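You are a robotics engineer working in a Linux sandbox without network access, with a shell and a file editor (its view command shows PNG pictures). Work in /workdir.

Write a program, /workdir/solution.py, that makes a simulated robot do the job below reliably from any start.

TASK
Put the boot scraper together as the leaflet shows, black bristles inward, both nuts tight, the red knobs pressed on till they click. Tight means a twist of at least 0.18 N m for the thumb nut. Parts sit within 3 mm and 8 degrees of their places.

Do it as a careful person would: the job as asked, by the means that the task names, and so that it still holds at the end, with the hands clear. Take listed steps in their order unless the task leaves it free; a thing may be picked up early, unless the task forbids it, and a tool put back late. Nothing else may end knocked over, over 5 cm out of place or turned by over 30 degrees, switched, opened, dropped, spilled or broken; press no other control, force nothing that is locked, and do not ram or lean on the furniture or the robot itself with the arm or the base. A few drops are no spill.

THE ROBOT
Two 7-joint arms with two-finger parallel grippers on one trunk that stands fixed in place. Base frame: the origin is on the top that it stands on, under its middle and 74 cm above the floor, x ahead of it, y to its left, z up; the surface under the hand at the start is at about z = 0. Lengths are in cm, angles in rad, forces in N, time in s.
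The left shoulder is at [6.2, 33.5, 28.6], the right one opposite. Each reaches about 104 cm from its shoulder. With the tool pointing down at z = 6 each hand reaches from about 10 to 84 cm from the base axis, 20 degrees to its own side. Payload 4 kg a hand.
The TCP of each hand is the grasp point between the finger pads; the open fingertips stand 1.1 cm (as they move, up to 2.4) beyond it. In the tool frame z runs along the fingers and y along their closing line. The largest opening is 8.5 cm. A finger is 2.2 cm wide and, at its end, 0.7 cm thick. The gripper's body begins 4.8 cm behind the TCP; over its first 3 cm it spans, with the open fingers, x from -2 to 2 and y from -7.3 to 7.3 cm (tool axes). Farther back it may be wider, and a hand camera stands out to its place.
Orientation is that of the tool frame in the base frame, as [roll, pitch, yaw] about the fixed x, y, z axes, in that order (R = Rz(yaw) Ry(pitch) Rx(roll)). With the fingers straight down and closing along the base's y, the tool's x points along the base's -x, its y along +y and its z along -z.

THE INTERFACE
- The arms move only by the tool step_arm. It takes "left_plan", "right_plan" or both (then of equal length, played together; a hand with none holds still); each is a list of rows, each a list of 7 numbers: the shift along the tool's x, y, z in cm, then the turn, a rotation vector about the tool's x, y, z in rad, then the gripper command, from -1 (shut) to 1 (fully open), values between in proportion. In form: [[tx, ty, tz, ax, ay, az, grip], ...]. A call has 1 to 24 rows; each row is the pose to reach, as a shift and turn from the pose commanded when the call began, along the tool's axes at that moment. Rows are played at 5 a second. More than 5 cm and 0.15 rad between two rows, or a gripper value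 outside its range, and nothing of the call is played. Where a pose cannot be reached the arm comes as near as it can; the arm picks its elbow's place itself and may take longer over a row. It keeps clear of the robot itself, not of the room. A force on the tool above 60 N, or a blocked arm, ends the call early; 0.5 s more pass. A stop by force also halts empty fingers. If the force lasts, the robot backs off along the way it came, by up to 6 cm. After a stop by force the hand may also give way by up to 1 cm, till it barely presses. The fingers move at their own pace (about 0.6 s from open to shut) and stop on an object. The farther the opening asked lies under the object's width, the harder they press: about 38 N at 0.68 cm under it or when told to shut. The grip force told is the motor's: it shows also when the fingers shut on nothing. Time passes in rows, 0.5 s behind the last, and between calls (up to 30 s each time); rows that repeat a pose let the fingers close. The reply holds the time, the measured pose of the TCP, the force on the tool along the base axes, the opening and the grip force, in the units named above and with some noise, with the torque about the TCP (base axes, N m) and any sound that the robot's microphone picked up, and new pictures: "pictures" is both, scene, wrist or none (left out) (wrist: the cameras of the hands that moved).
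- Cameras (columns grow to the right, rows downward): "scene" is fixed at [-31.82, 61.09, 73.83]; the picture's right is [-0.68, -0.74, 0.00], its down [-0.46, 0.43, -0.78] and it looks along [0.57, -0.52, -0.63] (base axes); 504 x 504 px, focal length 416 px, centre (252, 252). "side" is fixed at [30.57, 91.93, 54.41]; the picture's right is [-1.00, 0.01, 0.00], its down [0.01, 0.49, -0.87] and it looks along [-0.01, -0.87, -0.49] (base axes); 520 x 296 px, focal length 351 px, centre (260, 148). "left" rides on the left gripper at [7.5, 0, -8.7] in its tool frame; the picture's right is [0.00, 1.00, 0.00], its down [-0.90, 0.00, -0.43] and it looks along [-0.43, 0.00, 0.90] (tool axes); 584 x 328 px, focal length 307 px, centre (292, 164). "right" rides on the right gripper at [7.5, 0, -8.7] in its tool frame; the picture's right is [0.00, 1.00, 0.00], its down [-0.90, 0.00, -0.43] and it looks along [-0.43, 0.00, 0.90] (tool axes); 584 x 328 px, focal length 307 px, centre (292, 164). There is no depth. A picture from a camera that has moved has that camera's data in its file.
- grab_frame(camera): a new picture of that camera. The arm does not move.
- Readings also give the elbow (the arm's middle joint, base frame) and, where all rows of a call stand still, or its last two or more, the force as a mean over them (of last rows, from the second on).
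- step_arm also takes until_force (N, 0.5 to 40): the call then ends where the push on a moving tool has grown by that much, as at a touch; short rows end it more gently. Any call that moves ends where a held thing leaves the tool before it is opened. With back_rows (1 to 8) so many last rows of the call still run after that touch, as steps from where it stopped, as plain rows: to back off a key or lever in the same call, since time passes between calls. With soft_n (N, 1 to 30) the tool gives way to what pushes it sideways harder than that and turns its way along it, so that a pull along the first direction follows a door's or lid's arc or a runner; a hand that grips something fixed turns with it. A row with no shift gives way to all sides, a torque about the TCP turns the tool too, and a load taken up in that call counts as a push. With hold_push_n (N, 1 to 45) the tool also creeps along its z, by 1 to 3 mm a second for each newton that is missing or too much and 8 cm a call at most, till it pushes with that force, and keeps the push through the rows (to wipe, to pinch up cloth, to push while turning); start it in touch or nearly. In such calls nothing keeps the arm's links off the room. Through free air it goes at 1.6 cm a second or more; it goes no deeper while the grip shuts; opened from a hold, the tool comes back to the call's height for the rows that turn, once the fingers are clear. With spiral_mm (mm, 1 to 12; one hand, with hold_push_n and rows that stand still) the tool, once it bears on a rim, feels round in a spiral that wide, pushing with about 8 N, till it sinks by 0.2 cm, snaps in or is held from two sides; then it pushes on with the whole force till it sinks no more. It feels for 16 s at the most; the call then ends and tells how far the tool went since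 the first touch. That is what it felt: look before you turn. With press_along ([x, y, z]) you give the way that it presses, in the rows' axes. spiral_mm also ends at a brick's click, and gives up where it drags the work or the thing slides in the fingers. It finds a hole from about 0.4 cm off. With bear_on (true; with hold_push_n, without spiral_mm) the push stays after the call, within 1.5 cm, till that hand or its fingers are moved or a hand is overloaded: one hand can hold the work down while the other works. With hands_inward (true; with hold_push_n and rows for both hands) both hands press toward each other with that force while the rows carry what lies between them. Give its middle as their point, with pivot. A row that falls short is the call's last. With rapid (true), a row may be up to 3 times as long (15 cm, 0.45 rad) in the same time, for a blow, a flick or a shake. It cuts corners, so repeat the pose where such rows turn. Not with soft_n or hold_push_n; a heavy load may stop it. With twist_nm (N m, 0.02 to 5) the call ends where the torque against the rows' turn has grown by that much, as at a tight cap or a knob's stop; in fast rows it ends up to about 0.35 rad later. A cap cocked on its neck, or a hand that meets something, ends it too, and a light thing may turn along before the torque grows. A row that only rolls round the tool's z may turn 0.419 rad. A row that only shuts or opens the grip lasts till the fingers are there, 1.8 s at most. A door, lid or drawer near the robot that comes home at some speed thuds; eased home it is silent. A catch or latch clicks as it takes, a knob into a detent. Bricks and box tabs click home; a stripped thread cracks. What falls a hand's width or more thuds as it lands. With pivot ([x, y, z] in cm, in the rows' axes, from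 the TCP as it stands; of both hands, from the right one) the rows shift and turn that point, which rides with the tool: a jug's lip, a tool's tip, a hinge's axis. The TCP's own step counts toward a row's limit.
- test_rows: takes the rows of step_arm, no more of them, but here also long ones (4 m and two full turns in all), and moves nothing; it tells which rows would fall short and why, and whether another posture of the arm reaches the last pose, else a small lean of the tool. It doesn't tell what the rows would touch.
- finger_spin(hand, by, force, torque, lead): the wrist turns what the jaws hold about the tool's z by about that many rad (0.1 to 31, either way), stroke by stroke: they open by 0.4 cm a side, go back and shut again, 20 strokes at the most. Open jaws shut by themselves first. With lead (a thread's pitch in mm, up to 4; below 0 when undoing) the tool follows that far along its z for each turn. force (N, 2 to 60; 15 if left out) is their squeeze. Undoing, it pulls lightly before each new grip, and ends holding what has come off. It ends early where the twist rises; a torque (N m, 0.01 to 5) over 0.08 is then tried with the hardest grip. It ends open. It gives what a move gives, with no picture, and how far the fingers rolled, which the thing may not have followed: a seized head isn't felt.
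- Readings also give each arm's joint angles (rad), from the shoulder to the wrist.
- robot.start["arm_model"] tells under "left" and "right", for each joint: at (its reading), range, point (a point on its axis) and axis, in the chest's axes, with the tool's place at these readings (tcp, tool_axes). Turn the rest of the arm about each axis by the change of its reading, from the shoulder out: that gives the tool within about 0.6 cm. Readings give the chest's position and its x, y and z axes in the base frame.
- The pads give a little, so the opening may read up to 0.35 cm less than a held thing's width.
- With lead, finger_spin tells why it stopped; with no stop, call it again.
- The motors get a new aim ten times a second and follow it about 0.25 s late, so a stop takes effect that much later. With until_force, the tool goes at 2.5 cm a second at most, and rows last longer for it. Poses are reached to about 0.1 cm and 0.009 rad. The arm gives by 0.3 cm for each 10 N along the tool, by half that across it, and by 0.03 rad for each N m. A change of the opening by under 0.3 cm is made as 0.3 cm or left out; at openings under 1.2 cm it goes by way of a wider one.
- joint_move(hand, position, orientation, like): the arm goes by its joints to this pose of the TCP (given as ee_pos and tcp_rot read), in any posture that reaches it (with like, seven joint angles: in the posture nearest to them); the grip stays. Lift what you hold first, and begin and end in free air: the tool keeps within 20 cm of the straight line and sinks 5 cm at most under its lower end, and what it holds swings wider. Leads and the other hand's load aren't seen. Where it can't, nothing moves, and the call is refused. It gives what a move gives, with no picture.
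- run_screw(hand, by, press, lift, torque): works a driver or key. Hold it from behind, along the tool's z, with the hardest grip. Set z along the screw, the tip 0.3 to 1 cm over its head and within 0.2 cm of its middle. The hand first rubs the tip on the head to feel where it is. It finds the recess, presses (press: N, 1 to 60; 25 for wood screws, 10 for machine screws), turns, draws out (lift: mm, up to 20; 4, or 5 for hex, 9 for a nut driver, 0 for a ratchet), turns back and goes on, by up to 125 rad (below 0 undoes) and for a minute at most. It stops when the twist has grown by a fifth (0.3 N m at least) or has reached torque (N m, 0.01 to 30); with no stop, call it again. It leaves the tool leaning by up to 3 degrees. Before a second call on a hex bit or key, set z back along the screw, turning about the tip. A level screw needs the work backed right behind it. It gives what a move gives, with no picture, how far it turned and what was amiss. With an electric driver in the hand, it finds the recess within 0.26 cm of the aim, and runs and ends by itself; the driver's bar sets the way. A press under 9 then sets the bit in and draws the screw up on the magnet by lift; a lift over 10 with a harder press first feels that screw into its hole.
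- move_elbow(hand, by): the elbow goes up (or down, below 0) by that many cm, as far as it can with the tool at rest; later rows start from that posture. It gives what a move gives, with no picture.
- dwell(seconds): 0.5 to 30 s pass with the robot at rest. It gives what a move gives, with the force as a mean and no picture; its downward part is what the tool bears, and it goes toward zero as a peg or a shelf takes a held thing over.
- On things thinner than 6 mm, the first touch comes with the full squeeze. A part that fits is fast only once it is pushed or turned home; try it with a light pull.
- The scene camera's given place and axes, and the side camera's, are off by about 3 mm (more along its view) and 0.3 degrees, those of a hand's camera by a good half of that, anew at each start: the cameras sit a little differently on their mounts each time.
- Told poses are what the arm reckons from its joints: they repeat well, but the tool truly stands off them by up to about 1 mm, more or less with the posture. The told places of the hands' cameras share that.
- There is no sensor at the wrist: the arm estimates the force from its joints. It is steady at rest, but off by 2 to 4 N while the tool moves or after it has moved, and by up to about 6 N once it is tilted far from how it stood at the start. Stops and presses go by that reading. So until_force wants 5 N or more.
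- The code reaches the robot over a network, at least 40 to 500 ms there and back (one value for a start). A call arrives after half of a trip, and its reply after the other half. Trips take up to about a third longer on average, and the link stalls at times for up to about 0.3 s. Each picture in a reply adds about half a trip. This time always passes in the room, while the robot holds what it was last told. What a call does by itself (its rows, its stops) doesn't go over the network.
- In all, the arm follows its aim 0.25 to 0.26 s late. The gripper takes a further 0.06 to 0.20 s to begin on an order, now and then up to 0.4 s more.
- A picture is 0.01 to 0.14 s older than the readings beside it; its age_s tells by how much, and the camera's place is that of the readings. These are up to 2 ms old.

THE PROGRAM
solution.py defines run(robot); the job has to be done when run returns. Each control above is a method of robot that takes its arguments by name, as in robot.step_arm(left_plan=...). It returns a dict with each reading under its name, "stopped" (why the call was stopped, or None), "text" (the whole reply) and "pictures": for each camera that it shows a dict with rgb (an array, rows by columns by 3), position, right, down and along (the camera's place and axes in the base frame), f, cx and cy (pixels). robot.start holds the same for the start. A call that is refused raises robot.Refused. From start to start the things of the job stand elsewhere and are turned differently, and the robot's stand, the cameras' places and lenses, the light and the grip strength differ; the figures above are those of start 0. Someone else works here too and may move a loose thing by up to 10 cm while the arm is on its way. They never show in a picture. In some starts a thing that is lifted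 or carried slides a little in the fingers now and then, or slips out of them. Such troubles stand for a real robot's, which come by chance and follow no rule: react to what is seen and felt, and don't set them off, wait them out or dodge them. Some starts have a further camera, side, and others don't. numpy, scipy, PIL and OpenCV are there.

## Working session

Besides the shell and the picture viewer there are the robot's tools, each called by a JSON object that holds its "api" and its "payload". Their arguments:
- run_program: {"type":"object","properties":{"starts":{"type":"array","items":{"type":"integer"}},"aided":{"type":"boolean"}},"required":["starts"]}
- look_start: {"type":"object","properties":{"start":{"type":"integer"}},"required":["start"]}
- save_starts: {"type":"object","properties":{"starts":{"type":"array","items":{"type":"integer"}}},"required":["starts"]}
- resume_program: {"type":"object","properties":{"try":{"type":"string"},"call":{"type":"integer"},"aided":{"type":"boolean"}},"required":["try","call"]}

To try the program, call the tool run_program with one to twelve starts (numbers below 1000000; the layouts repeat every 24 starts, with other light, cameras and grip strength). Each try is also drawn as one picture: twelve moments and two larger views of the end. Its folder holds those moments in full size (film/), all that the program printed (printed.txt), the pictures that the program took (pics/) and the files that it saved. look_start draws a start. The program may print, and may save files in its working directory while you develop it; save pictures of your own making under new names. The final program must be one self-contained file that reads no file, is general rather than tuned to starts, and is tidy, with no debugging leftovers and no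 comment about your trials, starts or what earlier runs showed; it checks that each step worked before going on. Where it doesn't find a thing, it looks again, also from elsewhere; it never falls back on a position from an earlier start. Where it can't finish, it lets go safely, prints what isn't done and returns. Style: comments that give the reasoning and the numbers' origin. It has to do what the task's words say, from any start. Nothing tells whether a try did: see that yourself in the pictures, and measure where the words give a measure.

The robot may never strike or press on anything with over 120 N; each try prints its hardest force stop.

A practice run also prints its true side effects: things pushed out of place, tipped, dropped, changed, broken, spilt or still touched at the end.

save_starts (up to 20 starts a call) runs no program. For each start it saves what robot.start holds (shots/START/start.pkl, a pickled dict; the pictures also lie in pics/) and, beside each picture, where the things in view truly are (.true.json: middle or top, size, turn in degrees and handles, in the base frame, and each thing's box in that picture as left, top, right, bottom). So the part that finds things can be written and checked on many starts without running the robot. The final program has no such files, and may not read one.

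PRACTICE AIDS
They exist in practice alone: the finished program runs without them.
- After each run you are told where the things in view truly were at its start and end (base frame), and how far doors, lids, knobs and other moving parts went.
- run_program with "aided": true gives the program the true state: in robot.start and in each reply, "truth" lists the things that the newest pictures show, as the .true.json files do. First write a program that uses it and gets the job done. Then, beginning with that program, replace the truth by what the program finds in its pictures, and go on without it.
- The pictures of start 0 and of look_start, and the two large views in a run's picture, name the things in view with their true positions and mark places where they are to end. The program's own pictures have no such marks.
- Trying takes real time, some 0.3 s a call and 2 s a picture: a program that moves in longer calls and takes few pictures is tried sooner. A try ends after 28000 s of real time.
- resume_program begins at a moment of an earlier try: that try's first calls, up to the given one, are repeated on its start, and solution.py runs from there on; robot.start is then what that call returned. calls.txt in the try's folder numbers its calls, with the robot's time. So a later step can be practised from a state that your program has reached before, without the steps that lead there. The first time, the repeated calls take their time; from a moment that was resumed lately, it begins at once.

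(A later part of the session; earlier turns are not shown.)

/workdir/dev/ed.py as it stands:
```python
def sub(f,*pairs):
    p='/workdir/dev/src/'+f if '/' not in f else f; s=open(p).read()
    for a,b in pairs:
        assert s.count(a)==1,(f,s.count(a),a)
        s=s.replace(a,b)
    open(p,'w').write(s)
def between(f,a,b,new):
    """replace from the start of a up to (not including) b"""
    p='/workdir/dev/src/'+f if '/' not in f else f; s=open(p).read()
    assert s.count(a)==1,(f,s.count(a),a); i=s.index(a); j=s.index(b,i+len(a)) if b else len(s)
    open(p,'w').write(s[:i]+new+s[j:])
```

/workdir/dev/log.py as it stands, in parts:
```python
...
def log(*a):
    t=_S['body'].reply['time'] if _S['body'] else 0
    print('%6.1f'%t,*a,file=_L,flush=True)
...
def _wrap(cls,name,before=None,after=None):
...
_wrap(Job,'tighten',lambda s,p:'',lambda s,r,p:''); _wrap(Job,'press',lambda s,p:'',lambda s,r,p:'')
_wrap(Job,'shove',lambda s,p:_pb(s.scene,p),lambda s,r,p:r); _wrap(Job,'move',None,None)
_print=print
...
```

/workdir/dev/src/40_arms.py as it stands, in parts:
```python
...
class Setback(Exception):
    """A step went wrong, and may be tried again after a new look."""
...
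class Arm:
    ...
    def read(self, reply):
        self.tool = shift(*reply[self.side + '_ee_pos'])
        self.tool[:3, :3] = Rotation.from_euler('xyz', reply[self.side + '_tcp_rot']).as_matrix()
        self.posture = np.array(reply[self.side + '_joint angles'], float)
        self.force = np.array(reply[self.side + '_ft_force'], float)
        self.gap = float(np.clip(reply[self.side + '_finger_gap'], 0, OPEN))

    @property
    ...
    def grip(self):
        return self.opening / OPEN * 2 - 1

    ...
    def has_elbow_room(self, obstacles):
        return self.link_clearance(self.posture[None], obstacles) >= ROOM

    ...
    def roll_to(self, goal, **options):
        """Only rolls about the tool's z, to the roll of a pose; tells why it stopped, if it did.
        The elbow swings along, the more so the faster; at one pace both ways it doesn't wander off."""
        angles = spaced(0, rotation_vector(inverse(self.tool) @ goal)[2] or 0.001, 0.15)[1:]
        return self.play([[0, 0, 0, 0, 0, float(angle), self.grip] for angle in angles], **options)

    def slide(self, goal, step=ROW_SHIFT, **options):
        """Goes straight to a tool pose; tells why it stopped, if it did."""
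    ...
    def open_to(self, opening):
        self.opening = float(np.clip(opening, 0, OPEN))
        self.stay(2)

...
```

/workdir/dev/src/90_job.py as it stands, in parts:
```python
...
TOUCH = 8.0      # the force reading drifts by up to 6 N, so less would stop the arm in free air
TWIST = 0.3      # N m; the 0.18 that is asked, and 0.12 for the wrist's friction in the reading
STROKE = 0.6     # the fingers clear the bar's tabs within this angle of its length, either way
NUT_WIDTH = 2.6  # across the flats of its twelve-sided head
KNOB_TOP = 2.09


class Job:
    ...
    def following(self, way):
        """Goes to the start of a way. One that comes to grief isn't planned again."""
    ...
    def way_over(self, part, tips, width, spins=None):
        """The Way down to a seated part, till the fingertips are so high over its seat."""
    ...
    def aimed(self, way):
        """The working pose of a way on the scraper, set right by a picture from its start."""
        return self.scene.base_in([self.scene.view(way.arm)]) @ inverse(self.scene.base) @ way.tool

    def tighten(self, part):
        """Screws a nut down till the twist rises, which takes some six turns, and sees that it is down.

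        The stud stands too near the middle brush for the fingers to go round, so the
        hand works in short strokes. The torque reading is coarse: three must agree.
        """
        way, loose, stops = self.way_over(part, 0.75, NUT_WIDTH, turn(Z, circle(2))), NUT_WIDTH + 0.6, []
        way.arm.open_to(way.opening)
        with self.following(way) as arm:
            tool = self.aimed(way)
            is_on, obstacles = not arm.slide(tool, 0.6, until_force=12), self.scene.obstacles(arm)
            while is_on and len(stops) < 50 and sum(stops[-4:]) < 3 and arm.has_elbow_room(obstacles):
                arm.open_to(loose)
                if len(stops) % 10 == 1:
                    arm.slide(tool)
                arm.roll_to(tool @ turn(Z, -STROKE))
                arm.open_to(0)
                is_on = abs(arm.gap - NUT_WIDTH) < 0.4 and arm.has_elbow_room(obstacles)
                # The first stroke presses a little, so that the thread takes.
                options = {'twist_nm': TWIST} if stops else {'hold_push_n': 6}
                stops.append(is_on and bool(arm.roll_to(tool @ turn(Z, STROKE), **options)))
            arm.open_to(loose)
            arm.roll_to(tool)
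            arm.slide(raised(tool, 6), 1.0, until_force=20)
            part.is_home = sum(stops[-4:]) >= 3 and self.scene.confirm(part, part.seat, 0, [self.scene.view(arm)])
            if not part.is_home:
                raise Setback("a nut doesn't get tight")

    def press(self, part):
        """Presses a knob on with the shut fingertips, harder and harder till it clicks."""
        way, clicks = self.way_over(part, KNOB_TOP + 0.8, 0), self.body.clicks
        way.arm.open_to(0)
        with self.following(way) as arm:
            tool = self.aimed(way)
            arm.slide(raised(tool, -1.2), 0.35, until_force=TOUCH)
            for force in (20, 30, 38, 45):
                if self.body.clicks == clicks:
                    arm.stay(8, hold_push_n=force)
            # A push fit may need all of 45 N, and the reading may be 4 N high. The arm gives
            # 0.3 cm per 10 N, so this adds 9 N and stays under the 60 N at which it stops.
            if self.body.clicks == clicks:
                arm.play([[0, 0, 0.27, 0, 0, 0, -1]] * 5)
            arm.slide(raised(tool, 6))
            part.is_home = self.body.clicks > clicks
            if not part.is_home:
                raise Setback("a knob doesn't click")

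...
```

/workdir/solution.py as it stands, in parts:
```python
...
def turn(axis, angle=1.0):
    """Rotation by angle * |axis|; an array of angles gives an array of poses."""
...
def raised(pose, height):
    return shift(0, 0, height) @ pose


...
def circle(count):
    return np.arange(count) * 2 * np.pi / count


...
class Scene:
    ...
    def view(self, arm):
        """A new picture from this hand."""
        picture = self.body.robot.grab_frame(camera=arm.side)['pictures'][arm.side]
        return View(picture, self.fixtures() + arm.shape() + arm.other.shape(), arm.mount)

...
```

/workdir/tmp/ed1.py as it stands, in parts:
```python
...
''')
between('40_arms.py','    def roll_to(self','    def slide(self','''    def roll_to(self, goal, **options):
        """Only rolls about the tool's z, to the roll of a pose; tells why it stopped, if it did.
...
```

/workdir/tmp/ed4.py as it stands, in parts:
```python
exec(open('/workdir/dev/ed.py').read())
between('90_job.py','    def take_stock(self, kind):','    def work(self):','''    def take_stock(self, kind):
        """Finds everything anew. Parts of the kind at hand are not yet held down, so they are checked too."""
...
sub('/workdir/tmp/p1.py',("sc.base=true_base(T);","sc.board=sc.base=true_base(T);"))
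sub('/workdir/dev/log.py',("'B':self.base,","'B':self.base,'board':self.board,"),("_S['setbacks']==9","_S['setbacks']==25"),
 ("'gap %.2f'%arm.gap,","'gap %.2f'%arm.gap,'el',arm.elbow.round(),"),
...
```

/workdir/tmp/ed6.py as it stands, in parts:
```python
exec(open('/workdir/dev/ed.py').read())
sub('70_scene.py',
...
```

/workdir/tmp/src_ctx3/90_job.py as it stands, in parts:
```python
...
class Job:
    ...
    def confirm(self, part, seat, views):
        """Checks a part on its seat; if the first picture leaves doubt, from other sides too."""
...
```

```bash
cd /workdir && export OMP_NUM_THREADS=1 && cat > tmp/e1.py <<'EOF'
exec(open('/workdir/dev/ed.py').read())
between('90_job.py','    def tighten(self, part):','    def press(self, part):','''    def measured_stroke(self, arm, tool):
        """A stroke in eight steps, after which the fingers open; returns the twist that the nut bore.

        Round a tight nut the pads slip, at about 0.01 N m for each newton of grip. That is twice what
        is asked, and spares the thread. They bite only while they climb toward a corner of its head,
        so the three highest readings count. The reading with open fingers is their zero.
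        """
        twists = []
        for angle in np.linspace(-STROKE, STROKE, 9)[1:]:
            arm.roll_to(tool @ turn(Z, angle))
            twists.append(arm.twist)
        arm.open_to(NUT_LOOSE)
        return np.mean(sorted(twists)[-3:]) - arm.twist

    def screw_down(self, arm, tool):
        """Turns a nut till it is tight, which takes some six turns or 33 strokes; tells whether it is.

        The stud stands too near the middle brush for the fingers to go round, hence the short
        strokes. Noise may stop one too: after two stops in a row, two measured strokes must agree.
        """
        obstacles, stiff = self.scene.obstacles(arm), 0
        arm.open_to(NUT_LOOSE)
        for count in range(50):
            if count % 10 == 1:  # small errors add up
                arm.slide(tool)
            arm.roll_to(tool @ turn(Z, -STROKE))
            arm.open_to(0)
            if abs(arm.gap - NUT_WIDTH) > 0.4 or not arm.has_elbow_room(obstacles):
                break
            if stiff < 2:
                # The first stroke presses a little, so that the thread takes.
                options = {'twist_nm': TWIST} if count else {'hold_push_n': 6}
                is_stiff = arm.roll_to(tool @ turn(Z, STROKE), **options)
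                arm.open_to(NUT_LOOSE)
            else:
                is_stiff = self.measured_stroke(arm, tool) >= TWIST
            stiff = stiff + 1 if is_stiff else 0
            if stiff == 4 or not arm.has_elbow_room(obstacles):
                break
        return stiff == 4

    def tighten(self, part):
        """Screws a nut tight, and sees that it is down on its bar and hasn't jammed above it."""
        way = self.way_over(part, 0.75, NUT_WIDTH, turn(Z, circle(2)))
        way.arm.open_to(way.opening)
        with self.following(way) as arm:
            tool = self.aimed(way)
            is_tight = not arm.slide(tool, 0.6, until_force=12) and self.screw_down(arm, tool)
            arm.open_to(NUT_LOOSE)
            arm.roll_to(tool)
            arm.slide(raised(tool, 6), 1.0, until_force=20)
            part.is_home = is_tight and self.scene.confirm(part, part.seat, 0, [self.scene.view(arm)])
            if not part.is_home:
                raise Setback("a nut doesn't get tight")

''')
sub('90_job.py',('''TWIST = 0.3      # N m; the 0.18 that is asked, and 0.12 for the wrist's friction in the reading
''','''TWIST = 0.3      # N m; the 0.18 that is asked, and 0.12 for the noise of the torque reading
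'''),('''NUT_WIDTH = 2.6  # across the flats of its twelve-sided head
''','''NUT_WIDTH = 2.6  # across the flats of its twelve-sided head
NUT_LOOSE = NUT_WIDTH + 0.6  # the opening at which the fingers go round it freely
'''))
sub('40_arms.py',('''        self.force = np.array(reply[self.side + '_ft_force'], float)
''','''        self.force = np.array(reply[self.side + '_ft_force'], float)
        self.twist = reply[self.side + '_moment'][2]  # the torque on the tool about the vertical
'''))
sub('/workdir/dev/log.py',("_wrap(Job,'shove'","_wrap(Job,'measured_stroke',None,lambda s,r,*a:'%.2f'%r); _wrap(Job,'shove'"))
EOF
python3 tmp/e1.py; grep -n "\.force\b" dev/src/*.py; dev/build.sh dev/log.py; python3 -m pyflakes solution.py 2>&1 | head
```

```text
dev/src/40_arms.py:123:        self.force = np.array(reply[self.side + '_ft_force'], float)
2349 solution.py
python3.13: No module named pyflakes
```

{"api": "run_program", "payload": {"starts": [1,3,4,5,6,12,13,15,16,17,19,20], "aided": true}}

```text
start 1: the program ran to its end; ended at 1402 s after 826 calls; force stops 0; side effects: none; picture: runs/022_start1/film.png
truly, at the start (base frame, cm): sole brush middle [56.7, 12.8, 3.4], turned -108.0 degrees; sole brush middle [81.5, 12.3, 3.4], turned 51.0 degrees; sole brush middle [70.7, 4.3, 3.4], turned 3.0 degrees; clamp bar middle [78.0, -10.0, 3.5], turned 180.0 degrees; clamp bar middle [78.0, -15.5, 3.5], turned 0.0 degrees; side brush middle [23.0, -0.9, 2.9], turned -178.0 degrees; side brush middle [13.5, -0.2, 2.9], turned 90.0 degrees; side brush middle [13.1, -22.3, 2.4], turned 88.0 degrees; side brush middle [11.3, -11.1, 2.9], turned -79.0 degrees; thumb nut middle [31.2, 7.8, 2.1], turned 166.0 degrees; red knob middle [19.9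, 9.2, 2.3], turned -7.0 degrees; thumb nut middle [12.9, 12.1, 2.0], turned -171.0 degrees; red knob middle [9.4, 16.7, 1.1], turned -131.0 degrees; boot scraper base middle [51.0, -4.0, 8.3], turned 180.0 degrees; boot scraper board middle [51.0, -4.0, 1.0], turned 180.0 degrees; boot scraper leaflet middle [51.0, -31.3, 13.3], turned 180.0 degrees
truly, at the end (base frame, cm): sole brush middle [51.0, -4.1, 4.6], turned 180.0 degrees; sole brush middle [46.0, -4.0, 4.6], turned 0.0 degrees; sole brush middle [56.0, -4.1, 4.6], turned 0.0 degrees; clamp bar middle [51.1, 3.9, 4.9], turned -180.0 degrees; clamp bar middle [51.0, -11.9, 4.9], turned 0.0 degrees; side brush middle [61.9, -4.0, 9.1], turned -180.0 degrees; side brush middle [61.9, -4.0, 12.5], turned 180.0 degrees; side brush middle [40.1, -4.0, 12.5], turned 0.0 degrees; side brush middle [40.1, -3.9, 9.1], turned 0.0 degrees; thumb nut middle [51.0, -12.4, 4.5], turned 116.0 degrees; red knob middle [38.8, -4.0, 15.4], turned -7.0 degrees; thumb nut middle [51.0, 4.4, 4.5], turned 110.0 degrees; red knob middle [63.2, -4.0, 15.4], turned 113.0 degrees; boot scraper leaflet middle [51.0, -31.3, 13.3], turned 180.0 degrees
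Setback: a sole brush has slid in the fingers.
The boot scraper is put together.
sim 1402 real 2412

start 3: the program ran to its end; ended at 1400 s after 814 calls; force stops 0; side effects: none; picture: runs/022_start3/film.png
truly, at the start (base frame, cm): sole brush middle [23.6, 34.9, 3.4], turned -88.0 degrees; sole brush middle [19.8, 44.3, 3.4], turned 89.0 degrees; sole brush middle [27.0, 51.0, 3.4], turned -90.0 degrees; clamp bar middle [39.9, 43.0, 3.5], turned -90.0 degrees; clamp bar middle [45.5, 43.0, 3.5], turned 90.0 degrees; side brush middle [30.2, -7.5, 2.9], turned -180.0 degrees; side brush middle [32.2, -21.2, 2.9], turned 123.0 degrees; side brush middle [40.7, -7.9, 2.9], turned 73.0 degrees; side brush middle [45.2, -24.9, 2.9], turned 152.0 degrees; thumb nut middle [18.7, -1.3, 2.0], turned 143.0 degrees; red knob middle [20.8, -22.0, 2.3], turned -166.0 degrees; thumb nut middle [13.9, -23.4, 0.8], turned -10.0 degrees; red knob middle [19.5, -10.6, 2.3], turned 48.0 degrees; boot scraper leaflet middle [61.3, 16.0, 13.3], turned -90.0 degrees; boot scraper base middle [34.0, 16.0, 8.3], turned -90.0 degrees; boot scraper board middle [34.0, 16.0, 1.0], turned -90.0 degrees
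truly, at the end (base frame, cm): sole brush middle [34.0, 11.0, 4.6], turned -90.0 degrees; sole brush middle [34.1, 16.0, 4.6], turned 90.0 degrees; sole brush middle [34.1, 21.0, 4.6], turned -90.0 degrees; clamp bar middle [26.1, 15.9, 4.9], turned -90.0 degrees; clamp bar middle [41.9, 15.9, 4.9], turned 90.0 degrees; side brush middle [34.0, 5.1, 9.1], turned 91.0 degrees; side brush middle [34.0, 26.9, 12.5], turned -90.0 degrees; side brush middle [34.0, 26.9, 9.1], turned -90.0 degrees; side brush middle [33.9, 5.1, 12.5], turned 92.0 degrees; thumb nut middle [25.6, 16.0, 4.5], turned 141.0 degrees; red knob middle [34.0, 28.2, 15.4], turned 115.0 degrees; thumb nut middle [42.4, 16.0, 4.5], turned -44.0 degrees; red knob middle [34.0, 3.8, 15.4], turned 58.0 degrees; blue football shirt middle [31.6, 70.0, 4.2], its own corners (two of the hem, then the upper outer ends) [[25.2, 70.7, 0.6], [33.1, 72.4, 0.5], [34.4, 62.6, 3.0], [26.0, 75.1, 0.5]], the middle of its top edge [40.8, 64.0, 0.6], 15% lying open; small laundry basket middle [31.5, 69.5, 4.3], turned -90.0 degrees
Setback: something has been moved.
The boot scraper is put together.
sim 1400 real 2447

start 4: the program ran to its end; ended at 1599 s after 891 calls; force stops 0; side effects: none; picture: runs/022_start4/film.png
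truly, at the start (base frame, cm): sole brush middle [27.0, 22.0, 3.4], turned -90.0 degrees; sole brush middle [27.0, 29.0, 3.4], turned -90.0 degrees; sole brush middle [27.0, 36.0, 3.4], turned -90.0 degrees; clamp bar middle [39.9, 28.0, 3.5], turned -90.0 degrees; clamp bar middle [45.5, 28.0, 3.5], turned 90.0 degrees; side brush middle [30.2, -22.5, 2.9], turned -180.0 degrees; side brush middle [32.4, -39.7, 2.9], turned -15.0 degrees; side brush middle [40.3, -25.9, 2.9], turned -77.0 degrees; side brush middle [48.1, -36.0, 2.9], turned -87.0 degrees; thumb nut middle [17.7, -20.0, 2.0], turned -113.0 degrees; red knob middle [23.8, -33.0, 2.3], turned 17.0 degrees; thumb nut middle [16.0, -30.6, 1.3], turned -3.0 degrees; red knob middle [18.5, -26.1, 2.3], turned 91.0 degrees; boot scraper leaflet middle [61.3, 1.0, 13.3], turned -90.0 degrees; boot scraper base middle [34.0, 1.0, 8.3], turned -90.0 degrees; boot scraper board middle [34.0, 1.0, 1.0], turned -90.0 degrees
truly, at the end (base frame, cm): sole brush middle [33.8, 6.2, 4.6], turned 90.0 degrees; sole brush middle [34.0, 1.2, 4.6], turned -91.0 degrees; sole brush middle [34.0, -3.8, 4.6], turned -90.0 degrees; clamp bar middle [26.0, 1.3, 4.9], turned -89.0 degrees; clamp bar middle [41.8, 1.1, 4.9], turned 90.0 degrees; side brush middle [33.9, -9.7, 9.1], turned 90.0 degrees; side brush middle [33.9, -9.7, 12.5], turned 90.0 degrees; side brush middle [33.9, 12.1, 9.1], turned -90.0 degrees; side brush middle [33.9, 12.1, 12.5], turned -90.0 degrees; thumb nut middle [42.3, 1.2, 4.5], turned -80.0 degrees; red knob middle [33.9, 13.4, 15.4], turned 119.0 degrees; thumb nut middle [25.5, 1.2, 4.5], turned -50.0 degrees; red knob middle [33.9, -11.0, 15.4], turned 108.0 degrees; blue football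 shirt middle [31.6, 55.0, 4.2], its own corners (two of the hem, then the upper outer ends) [[25.2, 55.7, 0.6], [33.1, 57.4, 0.5], [34.4, 47.6, 3.0], [26.0, 60.1, 0.5]], the middle of its top edge [40.8, 49.0, 0.6], 15% lying open; small laundry basket middle [31.5, 54.5, 4.3], turned -90.0 degrees
Setback: a thumb nut slipped from the fingers.
Setback: the left hand met something on its way.
The boot scraper is put together.
sim 1599 real 2905

start 5: the program ran to its end; ended at 1444 s after 831 calls; force stops 0; side effects: none; picture: runs/022_start5/film.png
truly, at the start (base frame, cm): sole brush middle [18.0, 3.2, 3.4], turned 168.0 degrees; sole brush middle [27.0, 29.0, 3.4], turned -90.0 degrees; sole brush middle [27.0, 36.0, 3.4], turned -90.0 degrees; clamp bar middle [39.9, 28.0, 3.5], turned -90.0 degrees; clamp bar middle [45.5, 28.0, 3.5], turned 90.0 degrees; side brush middle [33.4, -22.4, 2.9], turned 176.0 degrees; side brush middle [35.5, -38.3, 2.9], turned -178.0 degrees; side brush middle [45.9, -30.1, 2.9], turned -147.0 degrees; side brush middle [47.9, -41.4, 2.9], turned 79.0 degrees; thumb nut middle [14.9, -18.5, 0.8], turned -46.0 degrees; red knob middle [12.3, -38.0, 1.1], turned -101.0 degrees; thumb nut middle [20.9, -22.5, 2.0], turned 84.0 degrees; red knob middle [14.6, -28.5, 1.3], turned -80.0 degrees; boot scraper leaflet middle [61.3, 1.0, 13.3], turned -90.0 degrees; boot scraper base middle [34.0, 1.0, 8.3], turned -90.0 degrees; boot scraper board middle [34.0, 1.0, 1.0], turned -90.0 degrees
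truly, at the end (base frame, cm): sole brush middle [34.1, 1.1, 4.6], turned 90.0 degrees; sole brush middle [34.1, 6.0, 4.6], turned -90.0 degrees; sole brush middle [33.9, -4.0, 4.6], turned 90.0 degrees; clamp bar middle [26.1, 1.1, 4.9], turned -90.0 degrees; clamp bar middle [42.0, 1.0, 4.9], turned 90.0 degrees; side brush middle [34.1, -9.8, 12.5], turned 90.0 degrees; side brush middle [34.1, 11.9, 9.1], turned -90.0 degrees; side brush middle [34.0, 11.9, 12.5], turned -90.0 degrees; side brush middle [34.0, -9.9, 9.1], turned 90.0 degrees; thumb nut middle [42.4, 1.0, 4.5], turned -45.0 degrees; red knob middle [34.0, 13.2, 15.4], turned 25.0 degrees; thumb nut middle [25.6, 1.0, 4.5], turned 15.0 degrees; red knob middle [34.0, -11.2, 15.4], turned 169.0 degrees; blue football shirt middle [31.6, 55.0, 4.2], its own corners (two of the hem, then the upper outer ends) [[25.2, 55.7, 0.6], [33.1, 57.4, 0.5], [34.4, 47.6, 3.0], [26.0, 60.1, 0.5]], the middle of its top edge [40.8, 49.0, 0.6], 15% lying open; small laundry basket middle [31.5, 54.5, 4.3], turned -90.0 degrees
The boot scraper is put together.
sim 1444 real 2293

start 6: the program ran to its end; ended at 1545 s after 807 calls; force stops 0; side effects: none; picture: runs/022_start6/film.png
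truly, at the start (base frame, cm): sole brush middle [13.6, 14.9, 3.0], turned -84.0 degrees; sole brush middle [27.0, 39.0, 3.4], turned -90.0 degrees; sole brush middle [27.0, 46.0, 3.4], turned -90.0 degrees; clamp bar middle [39.9, 38.0, 3.5], turned -90.0 degrees; clamp bar middle [45.5, 38.0, 3.5], turned 90.0 degrees; side brush middle [30.2, -12.5, 2.9], turned -180.0 degrees; side brush middle [35.2, -32.2, 2.9], turned 153.0 degrees; side brush middle [52.2, -20.8, 2.7], turned -43.0 degrees; side brush middle [47.7, -33.9, 2.7], turned -58.0 degrees; thumb nut middle [21.5, -10.0, 2.3], turned -90.0 degrees; red knob middle [15.8, -23.0, 1.6], turned -42.0 degrees; thumb nut middle [15.1, -31.3, 0.8], turned -56.0 degrees; red knob middle [23.2, -22.8, 2.3], turned 26.0 degrees; boot scraper leaflet middle [61.3, 11.0, 13.3], turned -90.0 degrees; boot scraper base middle [34.0, 11.0, 8.3], turned -90.0 degrees; boot scraper board middle [34.0, 11.0, 1.0], turned -90.0 degrees
truly, at the end (base frame, cm): sole brush middle [33.9, 16.0, 4.6], turned -90.0 degrees; sole brush middle [34.1, 11.0, 4.6], turned -90.0 degrees; sole brush middle [33.9, 5.9, 4.6], turned 90.0 degrees; clamp bar middle [26.1, 10.9, 4.9], turned -90.0 degrees; clamp bar middle [42.0, 11.0, 4.9], turned 90.0 degrees; side brush middle [34.0, 21.8, 9.1], turned -90.0 degrees; side brush middle [34.0, 0.1, 9.1], turned 90.0 degrees; side brush middle [34.0, 21.8, 12.5], turned -90.0 degrees; side brush middle [34.0, 0.0, 12.5], turned 90.0 degrees; thumb nut middle [42.4, 11.0, 4.5], turned -93.0 degrees; red knob middle [34.0, -1.2, 15.4], turned 39.0 degrees; thumb nut middle [25.6, 11.0, 4.5], turned -35.0 degrees; red knob middle [34.0, 23.2, 15.4], turned 142.0 degrees; blue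 football shirt middle [31.6, 65.0, 4.2], its own corners (two of the hem, then the upper outer ends) [[25.2, 65.7, 0.6], [33.1, 67.4, 0.5], [34.4, 57.6, 3.0], [26.0, 70.1, 0.5]], the middle of its top edge [40.8, 59.0, 0.6], 15% lying open; small laundry basket middle [31.5, 64.5, 4.3], turned -90.0 degrees
The boot scraper is put together.
sim 1545 real 2503

start 12: the program ran to its end; ended at 1732 s after 875 calls; force stops 0; side effects: none; picture: runs/022_start12/film.png
truly, at the start (base frame, cm): sole brush middle [14.4, -2.1, 3.1], turned 59.0 degrees; sole brush middle [18.4, 22.8, 3.4], turned 81.0 degrees; sole brush middle [25.2, 36.8, 3.4], turned 115.0 degrees; clamp bar middle [40.0, 28.0, 3.5], turned -90.0 degrees; clamp bar middle [45.5, 28.0, 3.5], turned 90.0 degrees; side brush middle [33.0, -25.6, 2.9], turned 89.0 degrees; side brush middle [30.2, -36.5, 2.9], turned -180.0 degrees; side brush middle [50.1, -39.4, 2.9], turned -161.0 degrees; side brush middle [37.9, -36.4, 2.9], turned 170.0 degrees; thumb nut middle [17.9, -18.5, 2.0], turned 103.0 degrees; red knob middle [15.2, -23.9, 1.1], turned 63.0 degrees; thumb nut middle [19.2, -42.8, 2.0], turned 32.0 degrees; red knob middle [20.2, -33.8, 2.3], turned 6.0 degrees; boot scraper leaflet middle [61.3, 1.0, 13.3], turned -90.0 degrees; boot scraper base middle [34.0, 1.0, 8.3], turned -90.0 degrees; boot scraper board middle [34.0, 1.0, 1.0], turned -90.0 degrees
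truly, at the end (base frame, cm): sole brush middle [34.1, 6.0, 4.6], turned 90.0 degrees; sole brush middle [33.9, -4.0, 4.6], turned -90.0 degrees; sole brush middle [34.1, 1.0, 4.6], turned -90.0 degrees; clamp bar middle [41.9, 0.9, 4.9], turned 90.0 degrees; clamp bar middle [26.1, 1.0, 4.9], turned -90.0 degrees; side brush middle [34.1, 11.9, 9.1], turned -90.0 degrees; side brush middle [34.0, 11.9, 12.5], turned -90.0 degrees; side brush middle [34.0, -9.9, 12.5], turned 90.0 degrees; side brush middle [34.1, -9.9, 9.1], turned 90.0 degrees; thumb nut middle [42.4, 1.0, 4.5], turned 29.0 degrees; red knob middle [34.0, -11.2, 15.4], turned 66.0 degrees; thumb nut middle [25.6, 1.0, 4.5], turned 156.0 degrees; red knob middle [34.0, 13.2, 15.4], turned 104.0 degrees; blue football shirt middle [31.6, 55.0, 4.2], its own corners (two of the hem, then the upper outer ends) [[25.2, 55.7, 0.6], [33.1, 57.4, 0.5], [34.4, 47.6, 3.0], [26.1, 60.1, 0.5]], the middle of its top edge [40.9, 49.0, 0.6], 15% lying open; small laundry basket middle [31.5, 54.5, 4.3], turned -90.0 degrees
Setback: a sole brush has slid in the fingers.
Setback: the fingers didn't shut on the thumb nut.
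The boot scraper is put together.
sim 1732 real 2768

start 13: the program ran to its end; ended at 1619 s after 922 calls; force stops 0; side effects: none; picture: runs/022_start13/film.png
truly, at the start (base frame, cm): sole brush middle [12.8, 17.6, 2.2], turned 20.0 degrees; sole brush middle [25.4, 32.6, 3.4], turned -106.0 degrees; sole brush middle [27.0, 46.0, 3.4], turned -90.0 degrees; clamp bar middle [39.9, 38.0, 3.5], turned -90.0 degrees; clamp bar middle [45.5, 38.0, 3.5], turned 90.0 degrees; side brush middle [37.6, -12.1, 2.9], turned -135.0 degrees; side brush middle [33.6, -30.3, 2.9], turned 67.0 degrees; side brush middle [49.0, -17.7, 2.9], turned -8.0 degrees; side brush middle [48.1, -34.0, 2.5], turned 98.0 degrees; thumb nut middle [21.7, -6.7, 2.0], turned -130.0 degrees; red knob middle [17.6, -31.9, 2.3], turned 177.0 degrees; thumb nut middle [16.0, -22.1, 1.1], turned 63.0 degrees; red knob middle [25.5, -20.0, 2.3], turned 176.0 degrees; boot scraper leaflet middle [61.3, 11.0, 13.3], turned -90.0 degrees; boot scraper base middle [34.0, 11.0, 8.3], turned -90.0 degrees; boot scraper board middle [34.0, 11.0, 1.0], turned -90.0 degrees
truly, at the end (base frame, cm): sole brush middle [34.1, 6.0, 4.6], turned -90.0 degrees; sole brush middle [34.1, 11.0, 4.6], turned -90.0 degrees; sole brush middle [34.1, 16.0, 4.6], turned -90.0 degrees; clamp bar middle [26.1, 11.0, 4.9], turned -90.0 degrees; clamp bar middle [41.9, 10.9, 4.9], turned 90.0 degrees; side brush middle [34.1, 21.9, 9.1], turned -90.0 degrees; side brush middle [34.0, 21.9, 12.5], turned -90.0 degrees; side brush middle [34.0, 0.1, 9.1], turned 90.0 degrees; side brush middle [34.0, 0.1, 12.5], turned 89.0 degrees; thumb nut middle [25.6, 11.0, 4.5], turned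 -116.0 degrees; red knob middle [34.0, -1.2, 15.4], turned -19.0 degrees; thumb nut middle [42.4, 11.0, 4.5], turned 17.0 degrees; red knob middle [34.0, 23.2, 15.4], turned 117.0 degrees; blue football shirt middle [31.6, 65.0, 4.2], its own corners (two of the hem, then the upper outer ends) [[25.2, 65.7, 0.6], [33.1, 67.4, 0.5], [34.4, 57.6, 3.0], [26.0, 70.1, 0.5]], the middle of its top edge [40.8, 59.0, 0.6], 15% lying open; small laundry basket middle [31.5, 64.5, 4.3], turned -90.0 degrees
Setback: a sole brush has slid in the fingers.
Setback: a thumb nut slipped from the fingers.
Setback: a red knob slipped from the fingers.
Setback: a red knob has slid in the fingers.
The boot scraper is put together.
sim 1619 real 2700

start 15: the program ran to its end; ended at 1499 s after 836 calls; force stops 0; side effects: none; picture: runs/022_start15/film.png
truly, at the start (base frame, cm): sole brush middle [24.1, 31.9, 3.4], turned -107.0 degrees; sole brush middle [27.0, 39.0, 3.4], turned -90.0 degrees; sole brush middle [20.2, 45.5, 3.4], turned 74.0 degrees; clamp bar middle [39.9, 38.0, 3.5], turned -90.0 degrees; clamp bar middle [45.5, 38.0, 3.5], turned 90.0 degrees; side brush middle [30.2, -12.5, 2.9], turned -180.0 degrees; side brush middle [31.4, -31.8, 2.9], turned 107.0 degrees; side brush middle [43.2, -12.8, 2.9], turned -174.0 degrees; side brush middle [50.0, -30.7, 2.9], turned -31.0 degrees; thumb nut middle [12.2, -7.0, 0.8], turned 169.0 degrees; red knob middle [19.6, -18.7, 2.3], turned -46.0 degrees; thumb nut middle [12.0, -14.0, 0.8], turned -71.0 degrees; red knob middle [13.0, -27.2, 1.1], turned 110.0 degrees; boot scraper leaflet middle [61.3, 11.0, 13.3], turned -90.0 degrees; boot scraper base middle [34.0, 11.0, 8.3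], turned -90.0 degrees; boot scraper board middle [34.0, 11.0, 1.0], turned -90.0 degrees
truly, at the end (base frame, cm): sole brush middle [34.1, 5.9, 4.6], turned -90.0 degrees; sole brush middle [34.0, 15.9, 4.6], turned -90.0 degrees; sole brush middle [34.1, 10.9, 4.6], turned 90.0 degrees; clamp bar middle [26.1, 10.9, 4.9], turned -90.0 degrees; clamp bar middle [41.9, 10.8, 4.9], turned 90.0 degrees; side brush middle [34.0, 21.9, 9.1], turned -92.0 degrees; side brush middle [34.1, 0.0, 9.1], turned 90.0 degrees; side brush middle [34.0, 0.1, 12.5], turned 90.0 degrees; side brush middle [34.1, 21.8, 12.5], turned -90.0 degrees; thumb nut middle [25.6, 10.9, 4.5], turned -148.0 degrees; red knob middle [34.0, -1.3, 15.4], turned -11.0 degrees; thumb nut middle [42.4, 10.9, 4.5], turned -28.0 degrees; red knob middle [34.0, 23.1, 15.4], turned 98.0 degrees; blue football shirt middle [31.6, 65.0, 4.2], its own corners (two of the hem, then the upper outer ends) [[25.2, 65.7, 0.6], [33.1, 67.4, 0.5], [34.4, 57.6, 3.0], [26.0, 70.1, 0.5]], the middle of its top edge [40.8, 59.0, 0.6], 15% lying open; small laundry basket middle [31.5, 64.5, 4.3], turned -90.0 degrees
Setback: the fingers didn't shut on the side brush.
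The boot scraper is put together.
sim 1499 real 2428

start 16: the program ran to its end; ended at 1554 s after 816 calls; force stops 0; side effects: none; picture: runs/022_start16/film.png
truly, at the start (base frame, cm): sole brush middle [13.8, 5.1, 2.9], turned 152.0 degrees; sole brush middle [18.2, 19.4, 3.4], turned 83.0 degrees; sole brush middle [21.8, 35.1, 3.4], turned -64.0 degrees; clamp bar middle [39.9, 28.0, 3.5], turned -90.0 degrees; clamp bar middle [45.5, 28.0, 3.5], turned 90.0 degrees; side brush middle [30.9, -21.1, 2.9], turned 11.0 degrees; side brush middle [30.2, -36.5, 2.9], turned -180.0 degrees; side brush middle [41.7, -22.5, 2.9], turned -180.0 degrees; side brush middle [49.1, -36.5, 2.9], turned 124.0 degrees; thumb nut middle [18.2, -16.4, 2.0], turned -37.0 degrees; red knob middle [21.4, -35.5, 2.3], turned -17.0 degrees; thumb nut middle [15.0, -42.8, 0.8], turned 85.0 degrees; red knob middle [18.2, -27.2, 2.3], turned 165.0 degrees; boot scraper leaflet middle [61.3, 1.0, 13.3], turned -90.0 degrees; boot scraper base middle [34.0, 1.0, 8.3], turned -90.0 degrees; boot scraper board middle [34.0, 1.0, 1.0], turned -90.0 degrees
truly, at the end (base frame, cm): sole brush middle [34.1, -4.1, 4.6], turned 90.0 degrees; sole brush middle [34.0, 6.0, 4.6], turned 90.0 degrees; sole brush middle [34.1, 1.0, 4.6], turned -90.0 degrees; clamp bar middle [26.1, 0.9, 4.9], turned -90.0 degrees; clamp bar middle [41.9, 0.9, 4.9], turned 90.0 degrees; side brush middle [34.0, -9.9, 9.1], turned 90.0 degrees; side brush middle [34.0, 11.9, 9.1], turned -89.0 degrees; side brush middle [34.1, -9.9, 12.5], turned 90.0 degrees; side brush middle [34.0, 11.8, 12.5], turned -90.0 degrees; thumb nut middle [25.6, 1.0, 4.5], turned -22.0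 degrees; red knob middle [34.0, 13.2, 15.4], turned -45.0 degrees; thumb nut middle [42.4, 1.0, 4.5], turned 116.0 degrees; red knob middle [34.0, -11.2, 15.4], turned 170.0 degrees; blue football shirt middle [31.6, 55.0, 4.2], its own corners (two of the hem, then the upper outer ends) [[25.2, 55.7, 0.6], [33.1, 57.4, 0.5], [34.4, 47.6, 3.0], [26.0, 60.1, 0.5]], the middle of its top edge [40.8, 49.0, 0.6], 15% lying open; small laundry basket middle [31.5, 54.5, 4.3], turned -90.0 degrees
Setback: something has been moved.
The boot scraper is put together.
sim 1554 real 2525

start 17: the program ran to its end; ended at 2217 s after 998 calls; force stops 0; side effects: none; picture: runs/022_start17/film.png
truly, at the start (base frame, cm): sole brush middle [12.4, 19.8, 3.0], turned -103.0 degrees; sole brush middle [25.5, 33.6, 3.4], turned 85.0 degrees; sole brush middle [23.4, 46.8, 3.4], turned 66.0 degrees; clamp bar middle [39.9, 38.0, 3.5], turned -90.0 degrees; clamp bar middle [45.5, 38.0, 3.5], turned 90.0 degrees; side brush middle [30.2, -12.5, 2.9], turned -180.0 degrees; side brush middle [39.5, -31.2, 2.9], turned 149.0 degrees; side brush middle [40.3, -14.8, 2.9], turned -103.0 degrees; side brush middle [50.5, -30.6, 2.9], turned -173.0 degrees; thumb nut middle [14.1, -7.4, 0.8], turned 89.0 degrees; red knob middle [19.3, -28.1, 2.3], turned -85.0 degrees; thumb nut middle [24.1, -16.8, 2.0], turned 86.0 degrees; red knob middle [13.0, -28.1, 1.1], turned -3.0 degrees; boot scraper leaflet middle [61.3, 11.0, 13.3], turned -90.0 degrees; boot scraper base middle [34.0, 11.0, 8.3], turned -90.0 degrees; boot scraper board middle [34.0, 11.0, 1.0], turned -90.0 degrees
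truly, at the end (base frame, cm): sole brush middle [34.1, 16.3, 4.6], turned -90.0 degrees; sole brush middle [33.9, 6.2, 4.6], turned 90.0 degrees; sole brush middle [34.0, 11.2, 4.6], turned 90.0 degrees; clamp bar middle [26.0, 11.3, 4.9], turned -90.0 degrees; clamp bar middle [41.9, 11.1, 4.9], turned 90.0 degrees; side brush middle [33.9, 22.1, 9.1], turned -91.0 degrees; side brush middle [33.9, 22.1, 12.5], turned -92.0 degrees; side brush middle [33.9, 0.4, 12.5], turned 90.0 degrees; side brush middle [33.9, 0.3, 9.1], turned 90.0 degrees; thumb nut middle [42.3, 11.2, 4.5], turned 65.0 degrees; red knob middle [34.0, 23.4, 15.4], turned 25.0 degrees; thumb nut middle [25.5, 11.2, 4.5], turned 35.0 degrees; red knob middle [33.9, -1.0, 15.4], turned -5.0 degrees; blue football shirt middle [31.6, 65.0, 4.2], its own corners (two of the hem, then the upper outer ends) [[25.2, 65.7, 0.6], [33.1, 67.4, 0.5], [34.4, 57.6, 3.0], [26.0, 70.1, 0.5]], the middle of its top edge [40.8, 59.0, 0.6], 15% lying open; small laundry basket middle [31.5, 64.5, 4.3], turned -90.0 degrees
Setback: a sole brush slipped from the fingers.
Setback: something has been moved.
Setback: the fingers met something on their way to a side brush.
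Setback: a side brush slipped from the fingers.
Setback: a side brush slipped from the fingers.
The boot scraper is put together.
sim 2217 real 3377

start 19: the program ran to its end; ended at 1668 s after 836 calls; force stops 0; side effects: none; picture: runs/022_start19/film.png
truly, at the start (base frame, cm): sole brush middle [27.0, 32.0, 3.4], turned -90.0 degrees; sole brush middle [27.0, 39.0, 3.4], turned -90.0 degrees; sole brush middle [22.4, 45.2, 3.4], turned -95.0 degrees; clamp bar middle [39.9, 38.0, 3.5], turned -90.0 degrees; clamp bar middle [45.5, 38.0, 3.5], turned 90.0 degrees; side brush middle [31.0, -21.3, 2.9], turned 3.0 degrees; side brush middle [52.4, -21.0, 2.5], turned -5.0 degrees; side brush middle [41.7, -12.5, 2.9], turned -180.0 degrees; side brush middle [41.7, -26.5, 2.9], turned -180.0 degrees; thumb nut middle [12.6, -6.1, 0.8], turned 176.0 degrees; red knob middle [14.5, -31.4, 1.1], turned 64.0 degrees; thumb nut middle [17.5, -21.6, 2.0], turned -22.0 degrees; red knob middle [24.8, -27.4, 2.3], turned 83.0 degrees; boot scraper base middle [34.0, 11.0, 8.3], turned -90.0 degrees; boot scraper board middle [34.0, 11.0, 1.0], turned -90.0 degrees; boot scraper leaflet middle [61.3, 11.0, 13.3], turned -90.0 degrees
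truly, at the end (base frame, cm): sole brush middle [34.1, 15.9, 4.6], turned -90.0 degrees; sole brush middle [34.0, 5.9, 4.6], turned 90.0 degrees; sole brush middle [34.1, 10.9, 4.6], turned -90.0 degrees; clamp bar middle [26.1, 10.9, 4.9], turned -90.0 degrees; clamp bar middle [41.9, 10.9, 4.9], turned 90.0 degrees; side brush middle [34.1, 21.9, 9.1], turned -90.0 degrees; side brush middle [34.1, 0.1, 12.5], turned 90.0 degrees; side brush middle [34.0, 21.8, 12.5], turned -90.0 degrees; side brush middle [34.0, 0.1, 9.1], turned 90.0 degrees; thumb nut middle [42.4, 10.9, 4.5], turned -177.0 degrees; red knob middle [34.0, 23.1, 15.4], turned -138.0 degrees; thumb nut middle [25.6, 10.9, 4.5], turned 146.0 degrees; red knob middle [34.0, -1.3, 15.4], turned 170.0 degrees; blue football shirt middle [31.6, 65.0, 4.2], its own corners (two of the hem, then the upper outer ends) [[25.2, 65.7, 0.6], [33.1, 67.4, 0.5], [34.4, 57.6, 3.0], [26.0, 70.1, 0.5]], the middle of its top edge [40.8, 59.0, 0.6], 15% lying open; small laundry basket middle [31.5, 64.5, 4.3], turned -90.0 degrees
Setback: something has been moved.
The boot scraper is put together.
sim 1667 real 2598

start 20: the program ran to its end; ended at 1277 s after 765 calls; force stops 0; side effects: none; picture: runs/022_start20/film.png
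truly, at the start (base frame, cm): sole brush middle [19.9, 15.5, 3.4], turned 2.0 degrees; sole brush middle [27.0, 39.0, 3.4], turned -90.0 degrees; sole brush middle [27.0, 46.0, 3.4], turned -90.0 degrees; clamp bar middle [39.9, 38.0, 3.5], turned -90.0 degrees; clamp bar middle [45.5, 38.0, 3.5], turned 90.0 degrees; side brush middle [30.2, -12.5, 2.9], turned -180.0 degrees; side brush middle [30.2, -26.5, 2.9], turned -180.0 degrees; side brush middle [49.8, -22.7, 2.9], turned -46.0 degrees; side brush middle [38.6, -31.0, 2.9], turned 166.0 degrees; thumb nut middle [22.8, -8.8, 2.0], turned -52.0 degrees; red knob middle [17.2, -12.9, 2.3], turned -113.0 degrees; thumb nut middle [23.5, -14.3, 2.0], turned -81.0 degrees; red knob middle [18.7, -29.7, 2.3], turned 158.0 degrees; boot scraper base middle [34.0, 11.0, 8.3], turned -90.0 degrees; boot scraper leaflet middle [61.3, 11.0, 13.3], turned -90.0 degrees; boot scraper board middle [34.0, 11.0, 1.0], turned -90.0 degrees
truly, at the end (base frame, cm): sole brush middle [34.1, 16.0, 4.6], turned 90.0 degrees; sole brush middle [34.1, 11.0, 4.6], turned -90.0 degrees; sole brush middle [34.1, 6.0, 4.6], turned -90.0 degrees; clamp bar middle [26.1, 11.0, 4.9], turned -90.0 degrees; clamp bar middle [41.9, 10.9, 4.9], turned 90.0 degrees; side brush middle [34.0, 21.9, 9.1], turned -90.0 degrees; side brush middle [34.0, 0.2, 9.1], turned 90.0 degrees; side brush middle [34.0, 21.9, 12.5], turned -90.0 degrees; side brush middle [34.0, 0.1, 12.5], turned 90.0 degrees; thumb nut middle [42.4, 11.0, 4.5], turned -57.0 degrees; red knob middle [34.0, -1.2, 15.4], turned -73.0 degrees; thumb nut middle [25.6, 11.0, 4.5], turned -28.0 degrees; red knob middle [34.0, 23.2, 15.4], turned -138.0 degrees; blue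 football shirt middle [31.6, 65.0, 4.2], its own corners (two of the hem, then the upper outer ends) [[25.2, 65.7, 0.6], [33.1, 67.4, 0.5], [34.4, 57.6, 3.0], [26.0, 70.1, 0.5]], the middle of its top edge [40.8, 59.0, 0.6], 15% lying open; small laundry basket middle [31.5, 64.5, 4.3], turned -90.0 degrees
The boot scraper is put together.
sim 1277 real 2235
```

```bash
cd /workdir; for d in runs/022_start*; do echo -n "${d:9} "; awk '/ tighten $/{printf " |"} /measured_stroke ->/{printf " %s",$4}' $d/log.txt; echo -n "  strokes "; grep -c "twist_nm" $d/log.txt; done; grep -h heard runs/022*/log.txt | sed 's/.*heard/heard/' | cut -c1-80 | sort | uniq -c; grep -h "" runs/022*/printed.txt | grep -i "hardest" | head
```

```text
start1  | 0.54 0.55 | 0.47 0.49  strokes 62
start12  | 0.52 0.28 0.50 0.43 | 0.62 0.51  strokes 65
start13  | 0.46 0.43 | 0.54 0.47  strokes 63
start15  | 0.41 0.48 | 0.41 0.51  strokes 66
start16  | 0.61 0.41 | 0.41 0.73  strokes 64
start17  | 0.42 0.37 | 0.58 0.46  strokes 73
start19  | 0.49 0.42 | 0.49 0.32  strokes 64
start20  | 0.49 0.45 | 0.56 0.42  strokes 64
start3  | 0.58 0.45 | 0.58 0.42  strokes 66
start4  | 0.51 0.43 | 0.64 0.54  strokes 74
start5  | 0.55 0.51 | 0.47 0.41  strokes 65
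start6  | 0.83 0.58 | 0.55 0.52  strokes 66
     24 heard: snap
      1 heard: thud | stopped (left hand): the held thing left the tool; the commanded p
```

```bash
cd /workdir && n=$(grep -n "PRINT Setback: the left hand met" runs/022_start4/log.txt | cut -d: -f1); sed -n "$((n-26)),$((n+3))p" runs/022_start4/log.txt | cut -c1-200; echo; grep -n "PRINT" runs/022_start17/log.txt | cut -c1-120; n=$(grep -n "PRINT Setback: the fingers met" runs/022_start17/log.txt | cut -d: -f1); sed -n "$((n-16)),$((n))p" runs/022_start17/log.txt | cut -c1-200
```

```text
 637.1    confirm -> True thumb nut err [-0.09  0.11 -0.  ] tilt 0/0 cpu 0.5
 637.1    tighten ->  cpu 1.6
 637.1 examine thumb nut at [-17.6 -32.    2.2] tilt 120
 642.7       joint l 0 {'dq': 0.21} [21.95 60.75 40.  ] F [0.6 1.6 0.6] Mz -0.06 gap 3.23 el [ 6. 33. 71.] 
 647.2       joint r 0 {'dq': 0.02} [ 20.92 -32.43  12.24] F [1.2 0.2 1. ] Mz 0.11 gap 8.50 el [ 20. -41.  68.] 
 647.2     view 057_examine
 650.8       joint r 0 {'dq': 0.02} [ 17.95 -26.04  12.02] F [ 0.5  0.7 -0.2] Mz -0.19 gap 8.50 el [ 20. -25.  68.] 
 650.8     view 058_examine
 650.8    examine -> thumb nut at [-18.1 -31.7   1.2] tilt 51 err [-0.01 -0.09  0.01] tilt 51/52 cpu 1.2
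 650.8 take thumb nut left slant 24 open +1.4 hold [-2.05  0.    1.64]
 654.5       step_ l 2 {} [21.99 60.73 40.  ] F [0.6 1.5 0.6] Mz -0.07 gap 4.03 el [ 6. 33. 71.] 
 660.2       joint r 0 {'dq': 0.23} [ 21.93 -60.75  40.02] F [0.7 0.5 0. ] Mz -0.06 gap 8.50 el [  6. -33.  71.] 
 663.6       joint l 0 {'dq': 0.01} [57.08 22.79 29.6 ] F [-0.5  1.3  0.3] Mz -0.03 gap 4.03 el [29. 29. 64.] 
 667.0       joint l 0 {'dq': 0.03} [ 19.44 -30.71   9.71] F [-0.8  1.8 -0.3] Mz 0.0 gap 4.03 el [21. -3. 45.] 
 667.0     view 059_take
 669.9       step_ l 2 {'until_force': 12} [ 17.8  -30.56   5.5 ] F [0.2 2.8 0.8] Mz 0.1 gap 4.03 el [20. -3. 45.] 
 671.5       step_ l 5 {'until_force': 12} [ 17.   -30.6    3.65] F [1.6 4.3 3.8] Mz 0.14 gap 4.08 el [20. -4. 44.] 
 673.0       step_ l 2 {} [ 17.   -30.74   3.99] F [1.6 4.8 8. ] Mz -0.04 gap 2.24 el [20. -3. 44.] 
 674.0       step_ l 2 {'until_force': 15} [ 16.67 -30.54   4.68] F [0.9 0.9 0.4] Mz -0.15 gap 0.00 el [20. -3. 45.] 
 674.0    take SETBACK a thumb nut slipped from the fingers
 674.0    move SETBACK a thumb nut slipped from the fingers
 674.0 PRINT Setback: a thumb nut slipped from the fingers.
 674.0 survey 
 674.6       step_ l 1 {'until_force': 15} [ 16.65 -30.45   4.58] F [0.4 2.  0.1] Mz 0.05 gap 0.00 el [20. -3. 45.] stopped in row 1 (left hand): the held thing left the tool; the commanded pose is no
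 674.6    survey SETBACK the left hand met something on its way
 674.6    take_stock SETBACK the left hand met something on its way
 674.6 PRINT Setback: the left hand met something on its way.
 674.6 survey 
 675.7       step_ l 1 {'until_force': 15} [ 16.64 -30.42   5.58] F [-0.2  3.2 -0.5] Mz 0.0 gap 0.00 el [20. -3. 45.] 
 676.9       joint l 0 {'dq': 0.04} [ 16.68 -30.42  10.6 ] F [-1.2  2.4 -1.3] Mz -0.18 gap 0.00 el [19. -2. 47.] 

133: 221.0 PRINT Setback: a sole brush slipped from the fingers.
313: 498.2 PRINT Setback: something has been moved.
826:1454.3 PRINT Setback: the fingers met something on their way to a side brush.
865:1556.6 PRINT Setback: a side brush slipped from the fingers.
995:1794.7 PRINT Setback: a side brush slipped from the fingers.
1254:2216.7 PRINT The boot scraper is put together.
1255:2216.7 PRINT sim 2217 real 3377
1431.6    tighten ->  cpu 1.6
1431.6 examine side brush at [  6.3 -25.7   2.9] tilt 0
1434.8       joint r 0 {'dq': 0.02} [ 43.94 -12.32  17.24] F [ 0.3  0.  -1.3] Mz -0.02 gap 3.19 el [ 28. -22.  63.] 
1434.8     view 090_examine
1438.1       joint r 0 {'dq': 0.01} [ 43.33 -20.79  16.2 ] F [0.4 2.  2.3] Mz 0.11 gap 3.19 el [ 25. -33.  66.] 
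1438.1     view 091_examine
1438.1    examine -> side brush at [  6.2 -25.5   2.8] tilt 0 err [-0.12  0.04 -0.11] tilt 0/0 cpu 1.2
1438.1 take side brush right slant 0 open +1.4 hold [-2.5   1.27  1.75]
1441.5       step_ r 2 {} [ 43.33 -20.76  16.2 ] F [0.4 1.9 2.3] Mz 0.1 gap 6.60 el [ 25. -33.  66.] 
1447.2       joint r 0 {'dq': 0.03} [ 42.57 -15.08  11.57] F [-1.5 -0.8  0.5] Mz 0.0 gap 6.60 el [ 24. -25.  66.] 
1447.2     view 092_take
1451.0       step_ r 2 {'until_force': 12} [ 42.69 -15.16   7.01] F [ 0.  -1.   1.7] Mz 0.03 gap 6.60 el [ 27. -23.  64.] 
1452.8       step_ r 5 {'until_force': 12} [ 42.67 -15.12   6.26] F [-0.2 -1.2  2.9] Mz 0.02 gap 6.60 el [ 27. -23.  63.] stopped in row 5 (right hand): the force on the tool changed by as much as was
1454.3       step_ r 2 {} [ 42.57 -15.16  11.62] F [-0.7 -1.3 -0.8] Mz -0.02 gap 6.60 el [ 24. -25.  66.] 
1454.3    take SETBACK the fingers met something on their way to a side brush
1454.3    move SETBACK the fingers met something on their way to a side brush
1454.3 PRINT Setback: the fingers met something on their way to a side brush.
```

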